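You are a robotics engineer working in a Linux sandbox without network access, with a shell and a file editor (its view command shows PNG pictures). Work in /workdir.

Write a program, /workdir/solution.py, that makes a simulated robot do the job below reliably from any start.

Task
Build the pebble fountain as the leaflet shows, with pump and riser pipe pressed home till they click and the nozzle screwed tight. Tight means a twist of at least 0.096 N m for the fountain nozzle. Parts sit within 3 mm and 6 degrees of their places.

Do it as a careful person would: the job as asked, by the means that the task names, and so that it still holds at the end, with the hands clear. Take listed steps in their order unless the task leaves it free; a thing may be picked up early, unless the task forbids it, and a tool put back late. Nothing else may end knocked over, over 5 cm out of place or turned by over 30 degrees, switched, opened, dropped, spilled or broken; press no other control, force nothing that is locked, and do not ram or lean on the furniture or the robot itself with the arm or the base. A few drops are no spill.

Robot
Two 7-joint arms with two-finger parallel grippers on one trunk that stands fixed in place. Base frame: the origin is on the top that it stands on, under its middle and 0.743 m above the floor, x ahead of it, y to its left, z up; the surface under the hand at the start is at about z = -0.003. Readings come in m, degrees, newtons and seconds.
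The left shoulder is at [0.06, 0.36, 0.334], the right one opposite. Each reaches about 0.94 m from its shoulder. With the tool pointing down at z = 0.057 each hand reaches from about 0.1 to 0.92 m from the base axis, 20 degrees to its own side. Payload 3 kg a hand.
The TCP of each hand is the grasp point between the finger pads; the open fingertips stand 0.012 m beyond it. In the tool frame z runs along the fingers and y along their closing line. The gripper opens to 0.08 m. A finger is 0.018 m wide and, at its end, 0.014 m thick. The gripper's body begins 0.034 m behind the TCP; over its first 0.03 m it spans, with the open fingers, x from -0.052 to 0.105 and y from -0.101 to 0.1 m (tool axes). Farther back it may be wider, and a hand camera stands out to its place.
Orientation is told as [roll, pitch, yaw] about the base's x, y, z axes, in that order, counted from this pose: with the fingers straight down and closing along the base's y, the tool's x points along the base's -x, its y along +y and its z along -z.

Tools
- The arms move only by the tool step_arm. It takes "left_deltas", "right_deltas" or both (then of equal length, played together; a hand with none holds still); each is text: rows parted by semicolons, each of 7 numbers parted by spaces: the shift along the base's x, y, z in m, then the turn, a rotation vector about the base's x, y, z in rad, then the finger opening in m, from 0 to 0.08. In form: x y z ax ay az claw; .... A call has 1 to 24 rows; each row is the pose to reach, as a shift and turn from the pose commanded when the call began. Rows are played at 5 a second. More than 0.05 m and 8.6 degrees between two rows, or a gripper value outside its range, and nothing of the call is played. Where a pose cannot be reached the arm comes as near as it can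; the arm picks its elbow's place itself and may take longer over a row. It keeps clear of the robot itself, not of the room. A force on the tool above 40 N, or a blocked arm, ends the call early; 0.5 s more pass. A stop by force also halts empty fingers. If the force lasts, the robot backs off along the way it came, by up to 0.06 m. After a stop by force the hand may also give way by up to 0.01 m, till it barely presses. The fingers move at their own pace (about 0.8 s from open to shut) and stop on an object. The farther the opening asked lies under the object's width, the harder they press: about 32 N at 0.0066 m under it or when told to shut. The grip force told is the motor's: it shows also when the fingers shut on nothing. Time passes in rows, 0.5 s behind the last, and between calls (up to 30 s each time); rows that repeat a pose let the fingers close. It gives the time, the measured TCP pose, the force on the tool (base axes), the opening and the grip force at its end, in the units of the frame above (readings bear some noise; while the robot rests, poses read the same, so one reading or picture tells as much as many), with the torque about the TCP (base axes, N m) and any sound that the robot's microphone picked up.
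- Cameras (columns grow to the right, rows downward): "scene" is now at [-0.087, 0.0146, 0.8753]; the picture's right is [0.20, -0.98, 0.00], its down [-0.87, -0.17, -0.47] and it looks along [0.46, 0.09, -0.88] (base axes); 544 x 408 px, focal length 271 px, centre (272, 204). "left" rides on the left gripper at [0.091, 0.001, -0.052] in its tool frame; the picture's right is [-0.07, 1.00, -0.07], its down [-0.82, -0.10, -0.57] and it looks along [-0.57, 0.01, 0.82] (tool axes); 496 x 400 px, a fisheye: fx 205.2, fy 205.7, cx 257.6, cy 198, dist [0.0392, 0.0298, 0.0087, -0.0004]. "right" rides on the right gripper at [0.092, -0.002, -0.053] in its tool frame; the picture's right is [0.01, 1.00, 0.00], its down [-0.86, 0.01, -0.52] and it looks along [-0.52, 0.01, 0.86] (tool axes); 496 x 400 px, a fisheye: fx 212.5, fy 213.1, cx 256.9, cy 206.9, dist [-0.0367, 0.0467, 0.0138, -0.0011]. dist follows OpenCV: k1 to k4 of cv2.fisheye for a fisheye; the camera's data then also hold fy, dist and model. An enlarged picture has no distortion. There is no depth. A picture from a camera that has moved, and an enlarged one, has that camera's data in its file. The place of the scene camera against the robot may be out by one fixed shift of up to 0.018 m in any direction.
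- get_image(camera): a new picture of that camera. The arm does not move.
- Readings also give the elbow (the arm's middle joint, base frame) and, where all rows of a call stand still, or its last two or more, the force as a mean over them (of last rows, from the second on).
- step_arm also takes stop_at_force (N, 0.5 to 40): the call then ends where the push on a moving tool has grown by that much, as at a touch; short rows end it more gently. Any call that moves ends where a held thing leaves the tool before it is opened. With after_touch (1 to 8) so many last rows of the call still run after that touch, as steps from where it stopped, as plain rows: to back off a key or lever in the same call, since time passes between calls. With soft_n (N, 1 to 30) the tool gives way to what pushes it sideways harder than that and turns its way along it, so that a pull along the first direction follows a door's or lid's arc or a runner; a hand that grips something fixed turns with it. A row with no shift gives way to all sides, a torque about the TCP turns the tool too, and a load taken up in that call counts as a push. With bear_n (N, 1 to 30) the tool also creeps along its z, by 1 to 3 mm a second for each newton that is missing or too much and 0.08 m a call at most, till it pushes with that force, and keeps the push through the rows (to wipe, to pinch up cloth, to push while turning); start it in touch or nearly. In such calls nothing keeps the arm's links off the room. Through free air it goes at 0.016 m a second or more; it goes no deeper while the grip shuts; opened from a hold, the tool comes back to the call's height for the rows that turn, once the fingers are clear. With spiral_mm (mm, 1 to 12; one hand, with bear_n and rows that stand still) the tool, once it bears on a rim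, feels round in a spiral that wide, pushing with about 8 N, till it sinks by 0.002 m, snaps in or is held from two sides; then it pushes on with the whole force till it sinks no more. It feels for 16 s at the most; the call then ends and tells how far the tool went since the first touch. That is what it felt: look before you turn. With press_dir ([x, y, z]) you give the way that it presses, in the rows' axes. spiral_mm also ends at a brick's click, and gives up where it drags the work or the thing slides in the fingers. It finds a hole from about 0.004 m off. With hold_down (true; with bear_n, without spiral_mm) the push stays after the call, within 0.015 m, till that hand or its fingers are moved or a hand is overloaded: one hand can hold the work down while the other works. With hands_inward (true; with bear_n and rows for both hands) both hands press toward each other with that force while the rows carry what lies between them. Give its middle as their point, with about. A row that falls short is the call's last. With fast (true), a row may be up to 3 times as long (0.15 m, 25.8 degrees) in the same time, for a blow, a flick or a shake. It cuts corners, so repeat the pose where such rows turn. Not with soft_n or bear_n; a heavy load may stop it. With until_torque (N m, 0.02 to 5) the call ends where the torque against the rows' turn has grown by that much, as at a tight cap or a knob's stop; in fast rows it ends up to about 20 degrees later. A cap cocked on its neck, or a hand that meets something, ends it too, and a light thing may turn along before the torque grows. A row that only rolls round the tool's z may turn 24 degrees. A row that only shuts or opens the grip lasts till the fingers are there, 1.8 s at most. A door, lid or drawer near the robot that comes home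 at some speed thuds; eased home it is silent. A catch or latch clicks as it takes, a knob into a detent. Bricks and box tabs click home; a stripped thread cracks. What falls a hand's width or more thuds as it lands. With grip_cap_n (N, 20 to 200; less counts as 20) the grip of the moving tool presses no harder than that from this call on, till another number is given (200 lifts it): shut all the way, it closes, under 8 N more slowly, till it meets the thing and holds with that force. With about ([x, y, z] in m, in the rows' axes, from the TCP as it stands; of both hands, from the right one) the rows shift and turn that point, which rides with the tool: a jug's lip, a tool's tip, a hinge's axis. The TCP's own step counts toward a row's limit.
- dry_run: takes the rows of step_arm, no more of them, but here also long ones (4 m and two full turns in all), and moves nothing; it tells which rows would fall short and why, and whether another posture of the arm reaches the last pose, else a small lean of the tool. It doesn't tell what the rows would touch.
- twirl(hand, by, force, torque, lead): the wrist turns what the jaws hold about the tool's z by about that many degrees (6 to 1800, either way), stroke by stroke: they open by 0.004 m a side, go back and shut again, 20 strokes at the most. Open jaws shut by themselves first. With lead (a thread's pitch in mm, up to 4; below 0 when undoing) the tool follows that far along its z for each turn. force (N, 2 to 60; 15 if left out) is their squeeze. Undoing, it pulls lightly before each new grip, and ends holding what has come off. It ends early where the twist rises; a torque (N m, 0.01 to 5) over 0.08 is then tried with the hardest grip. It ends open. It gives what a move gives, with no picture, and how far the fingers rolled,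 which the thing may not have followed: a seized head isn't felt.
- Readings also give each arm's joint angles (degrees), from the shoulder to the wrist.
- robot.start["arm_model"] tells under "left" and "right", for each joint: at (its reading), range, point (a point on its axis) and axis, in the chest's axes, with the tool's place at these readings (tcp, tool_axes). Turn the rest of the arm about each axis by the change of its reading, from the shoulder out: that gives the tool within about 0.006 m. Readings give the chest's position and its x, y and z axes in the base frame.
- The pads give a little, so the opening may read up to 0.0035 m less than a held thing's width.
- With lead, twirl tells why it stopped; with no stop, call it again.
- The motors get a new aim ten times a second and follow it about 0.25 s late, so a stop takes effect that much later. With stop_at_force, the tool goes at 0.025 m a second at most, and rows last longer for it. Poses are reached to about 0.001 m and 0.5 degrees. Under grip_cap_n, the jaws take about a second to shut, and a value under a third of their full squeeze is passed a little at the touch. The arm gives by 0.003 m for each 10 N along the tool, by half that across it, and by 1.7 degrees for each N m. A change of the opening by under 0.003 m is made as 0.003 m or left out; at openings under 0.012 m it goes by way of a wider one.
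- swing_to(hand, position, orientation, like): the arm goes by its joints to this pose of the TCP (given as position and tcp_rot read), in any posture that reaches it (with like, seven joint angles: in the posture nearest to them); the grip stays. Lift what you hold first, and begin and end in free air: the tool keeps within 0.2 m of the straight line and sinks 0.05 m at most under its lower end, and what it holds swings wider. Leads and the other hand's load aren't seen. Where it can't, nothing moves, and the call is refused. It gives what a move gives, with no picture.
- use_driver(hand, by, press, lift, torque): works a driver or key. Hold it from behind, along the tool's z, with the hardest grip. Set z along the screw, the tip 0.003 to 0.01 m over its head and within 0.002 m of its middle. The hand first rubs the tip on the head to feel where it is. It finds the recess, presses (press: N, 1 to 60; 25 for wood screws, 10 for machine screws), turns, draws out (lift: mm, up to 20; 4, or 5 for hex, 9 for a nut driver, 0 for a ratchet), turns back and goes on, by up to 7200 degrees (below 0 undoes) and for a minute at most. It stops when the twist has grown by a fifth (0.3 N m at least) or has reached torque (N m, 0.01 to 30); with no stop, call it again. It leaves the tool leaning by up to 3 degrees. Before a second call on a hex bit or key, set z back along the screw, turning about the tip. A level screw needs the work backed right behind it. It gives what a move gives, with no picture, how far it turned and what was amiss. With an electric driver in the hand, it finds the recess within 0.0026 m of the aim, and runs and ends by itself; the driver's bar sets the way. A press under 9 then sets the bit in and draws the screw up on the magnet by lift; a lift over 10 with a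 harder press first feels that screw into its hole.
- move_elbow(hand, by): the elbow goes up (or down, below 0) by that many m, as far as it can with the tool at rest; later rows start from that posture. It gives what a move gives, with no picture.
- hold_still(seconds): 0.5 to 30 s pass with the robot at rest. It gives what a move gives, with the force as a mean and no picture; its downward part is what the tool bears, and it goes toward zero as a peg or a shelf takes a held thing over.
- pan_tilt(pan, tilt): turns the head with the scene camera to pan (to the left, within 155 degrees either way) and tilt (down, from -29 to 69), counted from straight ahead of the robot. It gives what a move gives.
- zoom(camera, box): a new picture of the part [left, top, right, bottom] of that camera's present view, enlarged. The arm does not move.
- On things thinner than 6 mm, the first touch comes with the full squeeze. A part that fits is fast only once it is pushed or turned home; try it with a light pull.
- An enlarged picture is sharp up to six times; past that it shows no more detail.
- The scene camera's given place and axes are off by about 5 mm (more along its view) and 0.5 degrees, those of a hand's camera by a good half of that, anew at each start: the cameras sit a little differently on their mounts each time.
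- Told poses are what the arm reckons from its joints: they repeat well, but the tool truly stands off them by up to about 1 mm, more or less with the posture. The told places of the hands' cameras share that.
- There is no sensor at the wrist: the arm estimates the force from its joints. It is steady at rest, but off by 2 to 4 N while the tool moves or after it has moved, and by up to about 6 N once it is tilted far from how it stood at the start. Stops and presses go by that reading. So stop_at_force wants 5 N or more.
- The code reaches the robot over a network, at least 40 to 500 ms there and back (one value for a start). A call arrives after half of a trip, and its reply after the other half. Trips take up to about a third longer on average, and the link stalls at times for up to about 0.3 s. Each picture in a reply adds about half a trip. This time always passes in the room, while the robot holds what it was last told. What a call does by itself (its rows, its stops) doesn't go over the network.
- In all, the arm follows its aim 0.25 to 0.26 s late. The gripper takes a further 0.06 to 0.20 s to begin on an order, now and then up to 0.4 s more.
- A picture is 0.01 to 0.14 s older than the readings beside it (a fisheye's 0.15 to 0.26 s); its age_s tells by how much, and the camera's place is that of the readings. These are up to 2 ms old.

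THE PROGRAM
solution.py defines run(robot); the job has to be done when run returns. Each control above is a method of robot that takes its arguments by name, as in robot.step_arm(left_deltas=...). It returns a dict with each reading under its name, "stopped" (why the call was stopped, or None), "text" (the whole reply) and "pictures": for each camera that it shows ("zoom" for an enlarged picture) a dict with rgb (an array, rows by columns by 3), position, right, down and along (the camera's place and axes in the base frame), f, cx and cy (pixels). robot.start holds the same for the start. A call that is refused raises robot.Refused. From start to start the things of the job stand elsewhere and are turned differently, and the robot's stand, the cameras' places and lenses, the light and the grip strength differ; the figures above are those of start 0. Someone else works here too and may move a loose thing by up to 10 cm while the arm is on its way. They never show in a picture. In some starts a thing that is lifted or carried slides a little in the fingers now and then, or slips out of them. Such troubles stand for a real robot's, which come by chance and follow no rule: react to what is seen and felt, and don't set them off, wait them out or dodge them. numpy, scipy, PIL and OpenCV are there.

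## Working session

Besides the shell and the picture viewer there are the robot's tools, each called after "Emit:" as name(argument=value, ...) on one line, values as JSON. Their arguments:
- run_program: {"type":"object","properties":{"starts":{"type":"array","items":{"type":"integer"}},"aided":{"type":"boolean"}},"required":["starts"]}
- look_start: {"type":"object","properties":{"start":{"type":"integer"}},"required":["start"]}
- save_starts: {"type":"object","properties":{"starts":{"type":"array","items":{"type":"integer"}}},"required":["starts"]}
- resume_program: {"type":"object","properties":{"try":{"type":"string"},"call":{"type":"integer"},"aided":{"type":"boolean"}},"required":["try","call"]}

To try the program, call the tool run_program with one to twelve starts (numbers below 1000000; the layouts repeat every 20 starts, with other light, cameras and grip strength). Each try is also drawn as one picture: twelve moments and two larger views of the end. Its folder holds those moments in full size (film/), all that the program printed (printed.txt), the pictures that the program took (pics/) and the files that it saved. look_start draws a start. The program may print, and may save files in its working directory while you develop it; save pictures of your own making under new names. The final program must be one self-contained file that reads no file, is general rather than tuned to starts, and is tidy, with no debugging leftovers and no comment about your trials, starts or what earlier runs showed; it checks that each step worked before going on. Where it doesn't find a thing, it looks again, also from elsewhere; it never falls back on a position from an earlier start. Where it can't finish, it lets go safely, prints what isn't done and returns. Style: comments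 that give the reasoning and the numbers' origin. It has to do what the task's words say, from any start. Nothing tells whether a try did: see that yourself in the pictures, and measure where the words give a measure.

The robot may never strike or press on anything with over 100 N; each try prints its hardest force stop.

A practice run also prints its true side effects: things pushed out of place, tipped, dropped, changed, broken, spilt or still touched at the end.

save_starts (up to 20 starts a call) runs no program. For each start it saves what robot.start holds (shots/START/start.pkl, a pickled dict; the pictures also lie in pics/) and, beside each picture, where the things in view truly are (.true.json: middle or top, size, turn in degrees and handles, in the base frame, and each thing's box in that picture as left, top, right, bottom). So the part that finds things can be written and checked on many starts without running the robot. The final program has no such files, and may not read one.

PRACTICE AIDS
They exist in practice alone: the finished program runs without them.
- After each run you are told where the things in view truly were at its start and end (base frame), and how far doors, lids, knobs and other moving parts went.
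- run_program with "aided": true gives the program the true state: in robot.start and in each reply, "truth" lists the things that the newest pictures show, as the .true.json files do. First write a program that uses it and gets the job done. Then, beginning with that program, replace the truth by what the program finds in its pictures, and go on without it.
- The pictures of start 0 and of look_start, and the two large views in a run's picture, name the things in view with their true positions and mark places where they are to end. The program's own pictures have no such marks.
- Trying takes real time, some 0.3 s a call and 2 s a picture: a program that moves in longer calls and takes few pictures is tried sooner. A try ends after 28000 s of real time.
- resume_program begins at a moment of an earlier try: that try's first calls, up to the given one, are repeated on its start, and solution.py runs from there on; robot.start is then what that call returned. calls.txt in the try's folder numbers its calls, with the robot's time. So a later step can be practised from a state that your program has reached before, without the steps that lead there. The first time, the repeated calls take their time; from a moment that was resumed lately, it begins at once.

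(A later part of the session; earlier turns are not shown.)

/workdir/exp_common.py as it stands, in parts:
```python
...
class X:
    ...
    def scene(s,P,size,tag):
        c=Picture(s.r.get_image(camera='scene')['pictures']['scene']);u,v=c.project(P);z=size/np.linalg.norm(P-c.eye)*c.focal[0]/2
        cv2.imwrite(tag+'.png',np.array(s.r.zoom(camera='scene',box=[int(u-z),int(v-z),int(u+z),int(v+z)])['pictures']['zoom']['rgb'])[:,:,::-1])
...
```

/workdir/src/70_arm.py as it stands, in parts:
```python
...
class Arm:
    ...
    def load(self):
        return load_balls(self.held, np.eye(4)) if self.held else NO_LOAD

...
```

```bash
cd /workdir && cat src/50_find.py
```

```text
# ---------------------------------------------------------------- finding things

# The stretch of table that is mapped (m): all that the hands can reach.
MAP_FROM, MAP_TO = np.array([-0.3, -1.1]), np.array([1.1, 1.1])
FINE, COARSE = 0.002, 0.01


def map_cells(step, z):
    x, y = (low + step * np.arange(round((high - low) / step)) for low, high in zip(MAP_FROM, MAP_TO))
    return np.stack(np.meshgrid(x, y, [z], indexing="ij"), -1)[:, :, 0]


def tones(picture):
    """For each pixel, in logarithms: green over red, green over blue, and lightness."""
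    log = np.log(picture.smooth() + DARK_LEVEL)
    return np.dstack([log[..., 1] - log[..., 0], log[..., 1] - log[..., 2], log.mean(2)])


# How far the tones of a bare surface stray: shade changes its lightness far more than its hue.
MAT_SPREAD, WOOD_SPREAD = np.array([0.08, 0.12, 1.1]), np.array([0.1, 0.18, 0.3])


def mat_tone(picture, table, known):
    """The mat is the greenest of the common tones on the table ahead, if that is in view."""
    points = map_cells(0.02, table)[20:48, 30:80].reshape(-1, 3)
    found = picture.sample(picture.project(points[picture.shows(points)])[None], tones(picture))[0]
    if len(found) < 50:
        return known
    scaled = found / MAT_SPREAD
    common = cKDTree(scaled).query_ball_point(scaled, 0.5, return_length=True)
    return found[np.argmax(common * (common > common.max() / 4) * np.exp(10 * found[:, 0]))]


def against(pixels, tone, spread):
    """The pixels' tones less a surface's, which first settles on this picture, and where they match it."""
    off = pixels - tone
    for _ in range(2):
        near = off[::4, ::4][np.linalg.norm(off[::4, ::4] / spread, axis=2) < 1]
        if len(near) > 300:
            off -= np.median(near, 0)
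    # Shade goes deeper than sheen goes bright.
    return off, np.linalg.norm(np.maximum(off * [1, 1, 1.5], -off) / spread, axis=2) < 1


class Thing:
    def __init__(self, kind, T, scale, quality=1.0):
        self.kind, self.T, self.scale, self.quality = kind, T, scale, quality

    @property
    def place(self):
        return self.T[:3, 3]

    @property
    def top(self):
        return max(solid[:, 2].max() for solid in self.solids())

    @property
    def summit(self):
        return apply(self.T, self.kind.height * self.scale / 1000 * UP)

    @property
    def whole(self):
        """The same thing as the upright sort, whichever side it lies on."""
        lie = pose(self.kind.lie[:3, 3] * self.scale / 1000, self.kind.lie[:3, :3])
        return Thing(self.kind.whole, self.T @ lie, self.scale, self.quality)

    def at(self, T):
        return Thing(self.kind, T, self.scale, self.quality)

    def solids(self):
        return [apply(self.T, solid * self.scale / 1000) for solid in self.kind.solids]

    def boxes(self):
        return [self.T @ box(*(self.scale * np.array([s.min(0), s.max(0)]).T)) for s in self.kind.solids]

    def core(self):
        """Points well inside its main body."""
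        body = self.solids()[0]
        return 0.7 * body + 0.3 * body.mean(0)

    def footprint(self):
        return cv2.convexHull(np.float32(1000 * self.solids()[0][:, :2]))

    def overlaps(self, other):
        a, b = self.footprint(), other.footprint()
        return cv2.intersectConvexConvex(a, b)[0] > 0.2 * min(cv2.contourArea(a), cv2.contourArea(b))

    def clashes(self, other):
        """Whether both claim the same room, rather than that one lies on the other."""
        a, b = (thing.solids()[0][:, 2] for thing in (self, other))
        return min(a.max(), b.max()) > max(a.min(), b.min()) + 0.001 and self.overlaps(other)


def edge_image(picture, bare, blur):
    return np.dstack([np.log(picture.smooth(blur) + DARK_LEVEL) @ OPPONENT.T,
                      cv2.GaussianBlur(np.float32(bare), (0, 0), blur)])


def best_match(shape, scale, places, yaws, step, picture, image):
    """The place and turn at which a shape's edges meet the most contrast; places are `step` mm apart."""
    middle = places.mean(0)
    best = -1, None, scale
    for yaw in yaws:
        points, directions = (x[::3] for x in model_edges(shape, upright(middle, yaw), scale, picture))
        apart = max(1.0, 0.8 * step * pixels_per_mm(picture, points.mean(0)))
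        across = apart * edge_pixels(picture, points, directions)[1]
        pixels = picture.project(points + (places - middle)[:, None])
        change = picture.sample(pixels + across, image) - picture.sample(pixels - across, image)
        contrast = np.linalg.norm(change[..., :3], axis=2)
        score = np.mean((contrast / (contrast + 0.15) + abs(change[..., 3])) * picture.holds(pixels), 1)
        if score.max() > best[0]:
            best = score.max(), upright(places[score.argmax()], yaw), scale
    return best


def match_near(shape, thing, picture, far, turned=0):
    """The best pose for a shape within `far` mm and `turned` degrees of where a thing is thought to be."""
    steps = np.linspace(-far, far, 21) / 1000
    places = thing.place + np.stack(np.meshgrid(steps, steps, [0]), -1).reshape(-1, 3)
    step, yaws = far / 10, yaw_of(thing.T) + np.arange(-turned, turned + 1, 2)
    size = pixels_per_mm(picture, model_edges(shape, thing.T, thing.scale, picture)[0].mean(0))
    image = edge_image(picture, np.zeros(picture.rgb.shape[:2]), 0.4 * step * size)
    return best_match(shape, thing.scale, places, yaws, step, picture, image)[1]


class Search:
    """Looks for parts that stand at height z in one picture; `bare` marks the empty ground in it."""

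    def __init__(self, picture, bare, z, within=None):
        self.picture, self.bare, self.z = picture, bare, z
        coarse = map_cells(5 * COARSE, z)
        if within is None:
            within = coarse[picture.holds(picture.project(coarse), 0)]
        low, high = within.min(0) - 0.05, within.max(0) + 0.05
        self.cells = np.stack(np.meshgrid(*(np.arange(low[k], high[k], FINE) for k in (0, 1)), [z],
                                          indexing="ij"), -1)[:, :, 0]
        # Ground that shows through a part's hole (13 mm) does not count as ground.
        ground = cv2.medianBlur(np.uint8(picture.marked(self.cells, bare)), 3)
        self.ground = cv2.morphologyEx(ground, cv2.MORPH_OPEN, disc(0.007 / FINE))
        self.tints = picture.sample(picture.project(self.cells), picture.tints)
        self.inland = 1000 * FINE * cv2.distanceTransform(1 - self.ground, cv2.DIST_L2, 5).clip(0, 999)

    def patches(self, kind, step):
        """Groups of places where an island in the ground is about as wide as the part."""
        body = kind.solids[0]
        half_width, height = np.ptp(body[:, :2], axis=0).min() / 2, body[:, 2].max()
        around = 2 * int((min(kind.radius, 3 * half_width) + 0.3 * height + 15) / 1000 / FINE) + 1
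        # A straight shore leaves this share of ground in the window; an island leaves more.
        shore = 0.5 - self.inland / (1000 * FINE * around)
        fits = cv2.blur(np.float32(self.ground), (around, around)) > shore + 0.05
        fits &= (self.inland > 0.75 * half_width) & (self.inland < 1.15 * half_width + 0.5 * height + 3)
        fits &= cv2.blur(np.float32(kind.coloured(self.tints)), (int(half_width / 500 / FINE),) * 2) > 0.3
        every = max(1, round(step / 1000 / FINE))
        labels, count = ndimage.label(fits[::every, ::every], np.ones((3, 3)))
        eye = self.picture.eye
        for label, window in enumerate(ndimage.find_objects(labels), 1):
            places = self.cells[::every, ::every][window][labels[window] == label]
            yield places + (eye - places) * [1, 1, 0] * height / 2000 / (eye[2] - self.z)

    def standing_free(self, thing):
        """The share of a thing's silhouette that is not ground and has ground just outside it."""
        picture = self.picture
        inside = picture.silhouette(thing.solids())
        if not inside.any():
            return 0.0
        out = (cv2.distanceTransform(np.uint8(~inside), cv2.DIST_L2, 3) - 1.5) / pixels_per_mm(picture, thing.place)
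        # A shiny part tints the ground for some 5 mm around it.
        return self.bare[(out > 3) & (out < 9)].mean() * (1 - self.bare[inside].mean())

    def sightings(self, kind, scales):
        """All that may be such a part, each with a quality of up to 1; of several scales, the best is refined."""
        step = max(2.0, kind.radius / 25)
        yaws = np.linspace(0, 180, int(kind.radius / step) + 4 if kind.period else 1, endpoint=False)
        image = edge_image(self.picture, self.bare, 0.7 + 0.15 * step)
        matches = [(*max((best_match(kind.rough, scale, places, yaws, step, self.picture, image)
                          for scale in scales), key=first), places) for places in self.patches(kind, step)]
        sigma = doubt(across=2 * step, yaw=10 * bool(kind.period), size=len(scales) - 1)
        found = []
        for score, T, scale, places in sorted(matches, key=first)[-5:]:
            if score > 0.55:
                # The circles of a round part also match each other, so its island's middle is tried too.
                guesses = [T] if kind.period else [T, upright(places.mean(0))]
                fit = best_fit(kind, [self.picture], guesses, scale, sigma, step, rough=True)
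                thing = Thing(kind, fit.T, fit.scale)
                thing.quality = fit.closeness * fit.seen ** 0.5 * (0.2 + 0.8 * self.standing_free(thing))
                thing.pic = self.picture  #DEV
                found.append(thing)
        return found

    def leaflets(self):
        """Poses and scales for the leaflets: pale cards that face the robot, with ground at their lower edge."""
        shore = self.cells[::2, ::2][abs(self.inland[::2, ::2] - 4) < 3]
        middle = shore + LEAFLET_FACE.mean(0) / 1000
        pale = LEAFLET.coloured(self.picture.tints) & ~self.bare
        pale = cv2.blur(np.float32(pale), (int(250 * pixels_per_mm(self.picture, middle.mean(0))),) * 2)
        shore = shore[self.picture.marked(middle, pale > 0.5) & self.picture.shows(middle)]
        image, yaws = edge_image(self.picture, self.bare, 1.2), np.arange(-30, 31, 2)
        while len(shore):
            _, T, scale = max((best_match(LEAFLET.shape, scale, shore, yaws, 6, self.picture, image)
                               for scale in np.arange(0.85, 1.2, 0.03)), key=first)
            shore = shore[np.linalg.norm(shore - T[:3, 3], axis=1) > 0.4]
            yield T, scale


def closest(fits):
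    return max(fits, key=lambda fit: fit.closeness)


def best_fit(kind, pictures, guesses, *more, rough=False):
    """The two ends of a pebble, or of the board, differ only a little, so both are tried."""
    shape, ways = kind.rough if rough else kind.shape, (0, 180) if kind.period == 360 else (0,)
    return closest(Fit(shape, pictures, T @ upright([0, 0, 0], way), *more) for T in guesses for way in ways)


def orange(picture, size, blur):
    """Copper is more orange than anything it can lie on, in light or shade; `size` is in px a mm, `blur` in mm."""
    image = np.float32(np.log(picture.smooth(0.7) + DARK_LEVEL) @ [1.5, -1, -0.5])
    without_highlights = cv2.morphologyEx(image, cv2.MORPH_CLOSE, disc(2.5 * size))
    return cv2.GaussianBlur(without_highlights, (0, 0), blur * size)


def copper_bars(pictures, cells):
    """For each cell in space, the share of the pictures that show a narrow bar of copper there."""
    votes, voters = np.zeros(cells.shape[:-1]), np.full(cells.shape[:-1], 2.0)
    for picture in pictures:
        size = pixels_per_mm(picture, picture.eye - picture.T[:3, 2] * picture.eye[2] / picture.T[2, 2])
        bars = cv2.morphologyEx(orange(picture, size, 1.2), cv2.MORPH_TOPHAT, disc(11 * size))
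        bars = cv2.dilate(np.clip(bars / 0.5, 0, 1), disc(4 * size))  # the cameras disagree by about that many mm
        pixels = picture.project(cells.reshape(len(cells), -1, 3))
        held = picture.holds(pixels).reshape(votes.shape)
        votes += held * picture.sample(pixels, bars).reshape(votes.shape)
        voters += held
    return votes / voters


def lying_along(middle, axis):
    """The pose of a pipe that lies with the middle of its shaft there."""
    axis, across = unit(axis), unit(np.cross(UP, axis))
    return pose(middle, np.c_[axis, across, np.cross(axis, across)]) @ pose(-LYING_PIPE.lie[2, 3] / 1000 * UP)


def copper_rod(pictures, earlier, table):
    """The middle, axis and quality of the best line of copper; one that was there earlier counts for less."""
    cells = map_cells(COARSE, table + 0.006)[:, :, None] + COARSE * np.arange(19)[:, None] * UP
    new = copper_bars(pictures, cells) - 0.6 * copper_bars(earlier, cells)
    best = np.column_stack(np.unravel_index(np.argsort(-new.ravel())[:250], new.shape))
    a, b = (best[k] for k in np.triu_indices(len(best), 1))
    middles, axes = (a + b) / 2, unit(b - a)
    lines = (middles + np.arange(-8, 9)[:, None, None] * axes).T  # the pipe is 17 cells long
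    scores = np.mean(ndimage.map_coordinates(new, lines, order=1, mode="nearest") * (lines[2] > -0.7), 1)
    return cells[0, 0, 0] + COARSE * middles[scores.argmax()], axes[scores.argmax()], scores.max()


def copper_view(picture, pipe, reach):
    """What `outline_contrast` needs of a picture, to compare it `reach` mm inside and outside the pipe's outline."""
    size = pixels_per_mm(picture, pipe.place)
    return picture, orange(picture, size, 0.7 * reach), size * reach


def outline_contrast(pipe, picture, image, reach):
    """How much more copper there is inside a pipe's outline than outside it; 1 if that is plain all round."""
    steps = []
    for edges in pipe.kind.shape:
        points, directions = model_edges([edges], pipe.T, pipe.scale, picture)
        pixels, normals = edge_pixels(picture, points, directions)
        outward = normals * np.sign(np.sum(normals * (pixels - pixels.mean(0))))
        inside, outside = picture.sample(pixels + np.multiply.outer([-reach, reach], outward), image)
        steps.append(np.tanh((inside - outside) / 0.3) * picture.holds(pixels))
    return np.concatenate(steps).mean()


def traced(pipe, pictures):
    """The fallen pipe, laid onto some close pictures from coarse to fine, with either end ahead."""
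    def at(x):
        return pipe.at(lying_along(x[:3] / 1000, x[3:]))

    def misfit(x, views):
        return -np.mean([outline_contrast(at(x), *view) for view in views]) + (np.linalg.norm(x[3:]) / 80 - 1) ** 2

    start = np.r_[1000 * pipe.boxes()[0][:3, 3], 80 * pipe.T[:3, 0]]
    guesses = [start + np.r_[up * UP, slope * UP] for up in (-8, 4, 16) for slope in (-6, 6)]
    for reach in (5, 2.5, 1.2):
        views = [copper_view(picture, pipe, reach) for picture in pictures]
        found = [optimize.minimize(misfit, x, (views,), "Nelder-Mead", tol=0.2,
                                   options=dict(initial_simplex=x + 2 * reach * np.eye(7, 6))) for x in guesses]
        best = min(found, key=lambda result: result.fun)
        guesses = [best.x, best.x * [1, 1, 1, -1, -1, -1]]
    print('  in traced', np.round([-best.fun for best in found], 2), best.x[:3], '%.1f tilt %.1f' % (yaw_of(at(best.x).T), tilt_of(at(best.x).T)), file=LOG)  #DEV
    return Thing(pipe.kind, at(best.x).T, pipe.scale, -best.fun)
```

```bash
cd /workdir && cp -r src src.bak6 && grep -h "in plan\|^!!\|^== step" runs/05[34]*/log.txt | cut -c1-90 | grep -v "step 0"; grep -n "whole\b\|tipped\|sides\|LYING_PIPE\|ends_of" src/*.py | wc -l; sed -n 1,75p src/10_kin.py; cat src/15_body.py | sed -n 1,75p
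```

```text
== step 1 pipe call 129 cpu 49 loose 16
!! dev drop pipe at [ 0.41 -0.06  0.26]
== step 1 pipe call 173 cpu 81 loose 16
!! the pipe is not where it seemed to be
== step 1 pipe call 219 cpu 117 loose 16
!! the pipe is not where it seemed to be
== step 1 pipe call 265 cpu 151 loose 16
!! the pipe is not where it seemed to be
== step 1 pipe call 311 cpu 187 loose 16
!! the pipe is not where it seemed to be
== step 1 pipe call 357 cpu 223 loose 16
!! the pipe is not where it seemed to be
== step 1 pipe call 404 cpu 259 loose 16
!! the pipe is not where it seemed to be
== step 1 pipe call 450 cpu 298 loose 16
!! the pipe is not where it seemed to be
  in plan 9.2 fit right lean 0 [ 0.18 -0.15 -0.01] [0.23 0.11 0.  ] 0s
== step 1 pipe call 125 cpu 48 loose 16
  in plan 11.3 fit left lean 0 [0.39 0.45 0.  ] [0.23 0.11 0.03] 0s
  in plan 10.1 fit left lean 0 [0.39 0.45 0.  ] [0.23 0.11 0.03] 0s
!! dev drop pipe at [0.32 0.31 0.25]
== step 1 pipe call 171 cpu 80 loose 16
  in plan 13.7 lay right lean 1 [ 0.24  0.3  -0.  ] [ 0.52  0.14 -0.01] 2s
  in plan 8.0 fit left lean 0 [ 0.52  0.14 -0.01] [0.23 0.11 0.03] 0s
!! the pipe slipped out of the fingers
== step 1 pipe call 289 cpu 118 loose 16
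  in plan 6.7 fit right lean 6 [0.29 0.14 0.05] [0.23 0.11 0.03] 0s
== step 1 pipe call 116 cpu 47 loose 16
!! dev drop pipe at [0.47 0.29 0.24]
== step 1 pipe call 161 cpu 81 loose 16
  in plan 12.7 fit left lean 0 [ 0.09 -0.09  0.  ] [0.34 0.13 0.01] 3s
  in plan 10.9 fit left lean 0 [ 0.08 -0.09  0.  ] [0.34 0.13 0.01] 0s
== step 1 pipe call 117 cpu 49 loose 16
!! dev drop pipe at [0.34 0.2  0.26]
== step 1 pipe call 161 cpu 81 loose 16
!! the pipe is not where it seemed to be
== step 1 pipe call 206 cpu 114 loose 16
!! the pipe is not where it seemed to be
== step 1 pipe call 251 cpu 147 loose 16
!! the pipe is not where it seemed to be
== step 1 pipe call 296 cpu 177 loose 16
!! the pipe is not where it seemed to be
== step 1 pipe call 341 cpu 210 loose 16
!! the pipe is not where it seemed to be
== step 1 pipe call 386 cpu 242 loose 16
!! the pipe is not where it seemed to be
== step 1 pipe call 431 cpu 275 loose 16
!! the pipe is not where it seemed to be
!! the pump slipped out of the fingers
== step 1 pipe call 164 cpu 74 loose 16
!! dev drop pipe at [ 0.4  -0.12  0.25]
== step 1 pipe call 210 cpu 105 loose 16
  in plan 12.7 fit left lean 0 [ 0.09 -0.09  0.  ] [0.34 0.13 0.01] 2s
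  in plan 11.0 fit left lean 0 [ 0.08 -0.09  0.  ] [0.34 0.13 0.01] 0s
== step 1 pipe call 117 cpu 37 loose 16
!! dev drop pipe at [0.34 0.2  0.26]
== step 1 pipe call 161 cpu 67 loose 16
77
from collections import namedtuple
from copy import copy
from functools import lru_cache
from itertools import chain, combinations, islice, product

import cv2
import numpy as np
from scipy import ndimage, optimize
from scipy.spatial import cKDTree
from scipy.spatial.transform import Rotation

UP = np.array([0.0, 0.0, 1.0])
FINGERS_DOWN = np.diag([-1.0, 1.0, -1.0])
HANDS = ("left", "right")


class Trouble(Exception):
    """A step did not work out; the caller may try it again."""


class Refusal(Trouble):
    """The robot would not do a call."""


# ---------------------------------------------------------------- geometry

def unit(v):
    v = np.asarray(v, float)
    return v / np.maximum(np.linalg.norm(v, axis=-1, keepdims=True), 1e-12)


def first(row):
    return row[0]


def wrap(angle, period=360.0):
    return (angle + period / 2) % period - period / 2


def turn(axis, degrees):
    """Rotation matrices about one axis, for any array of angles."""
    x, y, z = axis
    k = np.array([[0, -z, y], [z, 0, -x], [-y, x, 0]])
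    a = np.radians(degrees)[..., None, None]
    return np.eye(3) + np.sin(a) * k + (1 - np.cos(a)) * (k @ k)


def pose(position=(0, 0, 0), rotation=np.eye(3)):
    T = np.eye(4)
    T[:3, :3], T[:3, 3] = rotation, position
    return T


def upright(position, yaw=0.0):
    return pose(position, turn(UP, yaw))


def shifted(T, by):
    return pose(T[:3, 3] + by, T[:3, :3])


def inverse(T):
    return pose(-T[:3, :3].T @ T[:3, 3], T[:3, :3].T)


def apply(T, points):
    return np.asarray(points, float) @ T[:3, :3].T + T[:3, 3]


def yaw_of(T):
    return np.degrees(np.arctan2(T[1, 0], T[0, 0]))


def rotvec(R):
    return Rotation.from_matrix(R).as_rotvec()


# ---------------------------------------------------------------- the robot's body

def box(x, y, z, pitch=0.0):
    """A box from its spans in mm, pitched about its middle: the map from the cube [-1, 1]^3 to metres."""
    spans = np.array([x, y, z]) / 1000
    return pose(spans.mean(1), turn([0, 1, 0], pitch) * np.ptp(spans, axis=1) / 2)


def skin(boxes, spacing):
    """Points on the faces of boxes, at most `spacing` apart."""
    found = []
    for B in boxes:
        counts = np.ceil(2 * np.linalg.norm(B[:3, :3], axis=0) / spacing).astype(int) + 1
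        grid = np.stack(np.meshgrid(*(np.linspace(-1, 1, n) for n in counts)), -1).reshape(-1, 3)
        found.append(apply(B, grid[abs(grid).max(1) == 1]))
    return np.concatenate(found)


# The gripper in its tool frame: the data sheet's figures, refined on pictures of the hand.
PALM = [box((-22, 22), (-102, 102), (-50, -34)),
        box((-32, 32), (-104, 104), (-105, -50)),
        box((-45, 45), (-95, 95), (-145, -105)),        # wrist
        box((-53, -27), (-21, 21), (-81, -42)),         # housing opposite the camera
        box((22, 80), (-6, 6), (-91, -77), -24),        # camera stalk
        box((75, 100), (-14, 14), (-80, -45), -42)]     # camera
SIGHT = pose(rotation=turn([0, 1, 0], -58))  # the tool's frame, turned so that z runs from the camera to the pads
FINGER_TIP, FINGER_HALF_WIDTH, WIDEST = 0.012, 0.009, 0.08


def fingers(opening):
    inner = 500 * opening
    return [B for side in (1, -1) for B in (
        box((-9, 9), (side * inner, side * (inner + 14)), (-6, 12)),
        box((-10.5, 10.5), (side * (inner + 5), side * (inner + 27)), (-40, -6)))]


def balls(centres, radius):
    """Spheres as rows of x, y, z and radius; `centres` lists arrays of equal shape."""
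    centres = np.stack(centres, -2)
    return np.concatenate([centres, np.full(centres.shape[:-1] + (1,), radius)], -1)


HAND_BALLS = np.r_[balls([np.array([0, y, -0.07]) for y in np.linspace(-0.075, 0.075, 5)], 0.042),
                   balls([np.array([0, y, -0.125]) for y in (-0.05, 0, 0.05)], 0.048),
                   balls([np.array([x, 0, -0.065]) for x in (-0.035, 0.055, 0.087)], 0.033),
                   balls([np.array([0, y, -0.008]) for y in (-0.045, 0.045)], 0.028)]
# The post that carries the head: its foot, the plate on it and the pole, which leans back.
POST_BALLS = np.r_[balls([np.array([0, 0, z]) for z in (0.01, 0.04)], 0.052),
                   balls([np.array([x, 0, 0.09]) for x in (-0.06, -0.015, 0.03)], 0.034),
                   balls(list(np.linspace([0, 0, 0.12], [-0.17, 0, 0.85], 20)), 0.03),
                   balls([np.array([-0.12, 0, 0.88])], 0.1)]
# Circles (x, y, radius) round the flat plates on which the arms and the post stand.
ROBOT_FEET = ((0.02, 0.36, 0.22), (0.02, -0.36, 0.22), (-0.02, 0, 0.13))
FOOT_PLATES = [skin([box((-102, 160), (y - 99, y + 99), (-8, 0))], 1) for y in (360, -360)]
# The robot halts its hands 1.5 mm inside this circle (x, |y|, radius) round each arm's stand.
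STAND_BERTH = (0.06, 0.36, 0.1065)
STAND_OVERHANG = 0.03  # m: from this height up, a stand is solid to 15 mm inside that circle
HAND_OUTLINE = skin(PALM + fingers(0) + fingers(WIDEST), 0.03)


def berth(points):
    """How far some points keep outside those circles."""
    x, y, radius = STAND_BERTH
    return np.hypot(points[..., 0] - x, abs(points[..., 1]) - y).min(-1) - radius


def stand_balls(shoulder):
    """The part of an arm that never moves, from the table up to the shoulder."""
    return np.r_[shoulder[:2], 0, 0] + np.array([
        [-0.005, 0, 0.03, 0.075], [-0.07, 0, 0.03, 0.085], [0.006, 0, 0.09, 0.063], [0, 0, 0.145, 0.066],
        [0, 0, 0.21, 0.06], [0, 0, 0.27, 0.073]])
```

```bash
cd /workdir && sed -n 75,92p src/10_kin.py; cat ed.py; grep -n "truth" dev.py | head -3; python3 - <<'E'
import json,glob
f=glob.glob('shots/*/pics/*scene.true.json')[0];d=json.load(open(f));print(str(d)[:600])
E
```

```text
    return Rotation.from_matrix(R).as_rotvec()


def from_rotvec(v):
    return Rotation.from_rotvec(v).as_matrix()


def tool_axes(yaw, lean=0.0):
    """Fingers down, leaning about their closing line; lean > 0 raises the camera's side."""
    return turn(UP, yaw) @ turn([0, 1, 0], lean) @ FINGERS_DOWN


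def angle_about(axis, u, v):
    """The angle about axis that takes u to v."""
    cos = np.sum(u * v, -1) - (u @ axis) * (v @ axis)
    return np.degrees(np.arctan2(np.cross(u, v) @ axis, cos))


def sub(f,a,b):
    f=f if '.' in f else __import__('glob').glob(f'/workdir/src/{f}*')[0]
    s=open(f).read();assert s.count(a)==1,(f,a,s.count(a));open(f,'w').write(s.replace(a,b))
def between(f,a,b,new):
    f=f if '.' in f else __import__('glob').glob(f'/workdir/src/{f}*')[0]
    s=open(f).read();assert s.count(a)==1,(f,a,s.count(a));i=s.index(a);j=s.index(b,i+1) if b else len(s);open(f,'w').write(s[:i]+new+s[j:])
11:    def __init__(s,r): s.r=r;s.n=0;s.start=r.start;s.Refused=r.Refused;s.truth=None
46:    pickle.dump(dict(start={k:v for k,v in R.start.items() if k!='truth'},world={k:v for k,v in W.__dict__.items() if k in('mounts','clutter','bare','done','checked')},fallen=[k.name for k in W.fallen],one={k:plain(getattr(W,k)) for k in('basin','board')},many={k:[plain(t) for t in getattr(W,k)] for k in('loose','leaflets','mistaken')},mat=W.mat,arms=[(a.tool,a.opening,a.q,plain(a.held)) for a in s.arms]),open('%s%d.pkl'%(name,R.n),'wb'))
{'time_s': 0.0, 'things': [{'name': 'fountain basin', 'centre': [0.393, -0.2, 0.028], 'size': [0.252, 0.145, 0.062], 'yaw': -86.0, 'tilt': 0, 'foot_top_z': [-0.003, 0.059], 'box': [266, 145, 339, 194]}, {'name': 'filter cartridge', 'centre': [0.157, 0.071, 0.013], 'size': [0.019, 0.035, 0.033], 'yaw': -146.0, 'tilt': 0, 'foot_top_z': [-0.003, 0.03], 'box': [232, 231, 244, 244]}, {'name': 'filter cartridge', 'centre': [0.213, 0.057, 0.013], 'size': [0.019, 0.035, 0.033], 'yaw': 145.0, 'tilt': 0, 'foot_top_z': [-0.003, 0.03], 'box': [235, 217, 246, 227]}, {'name': 'fountain deck', 'centre': [0.1
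```

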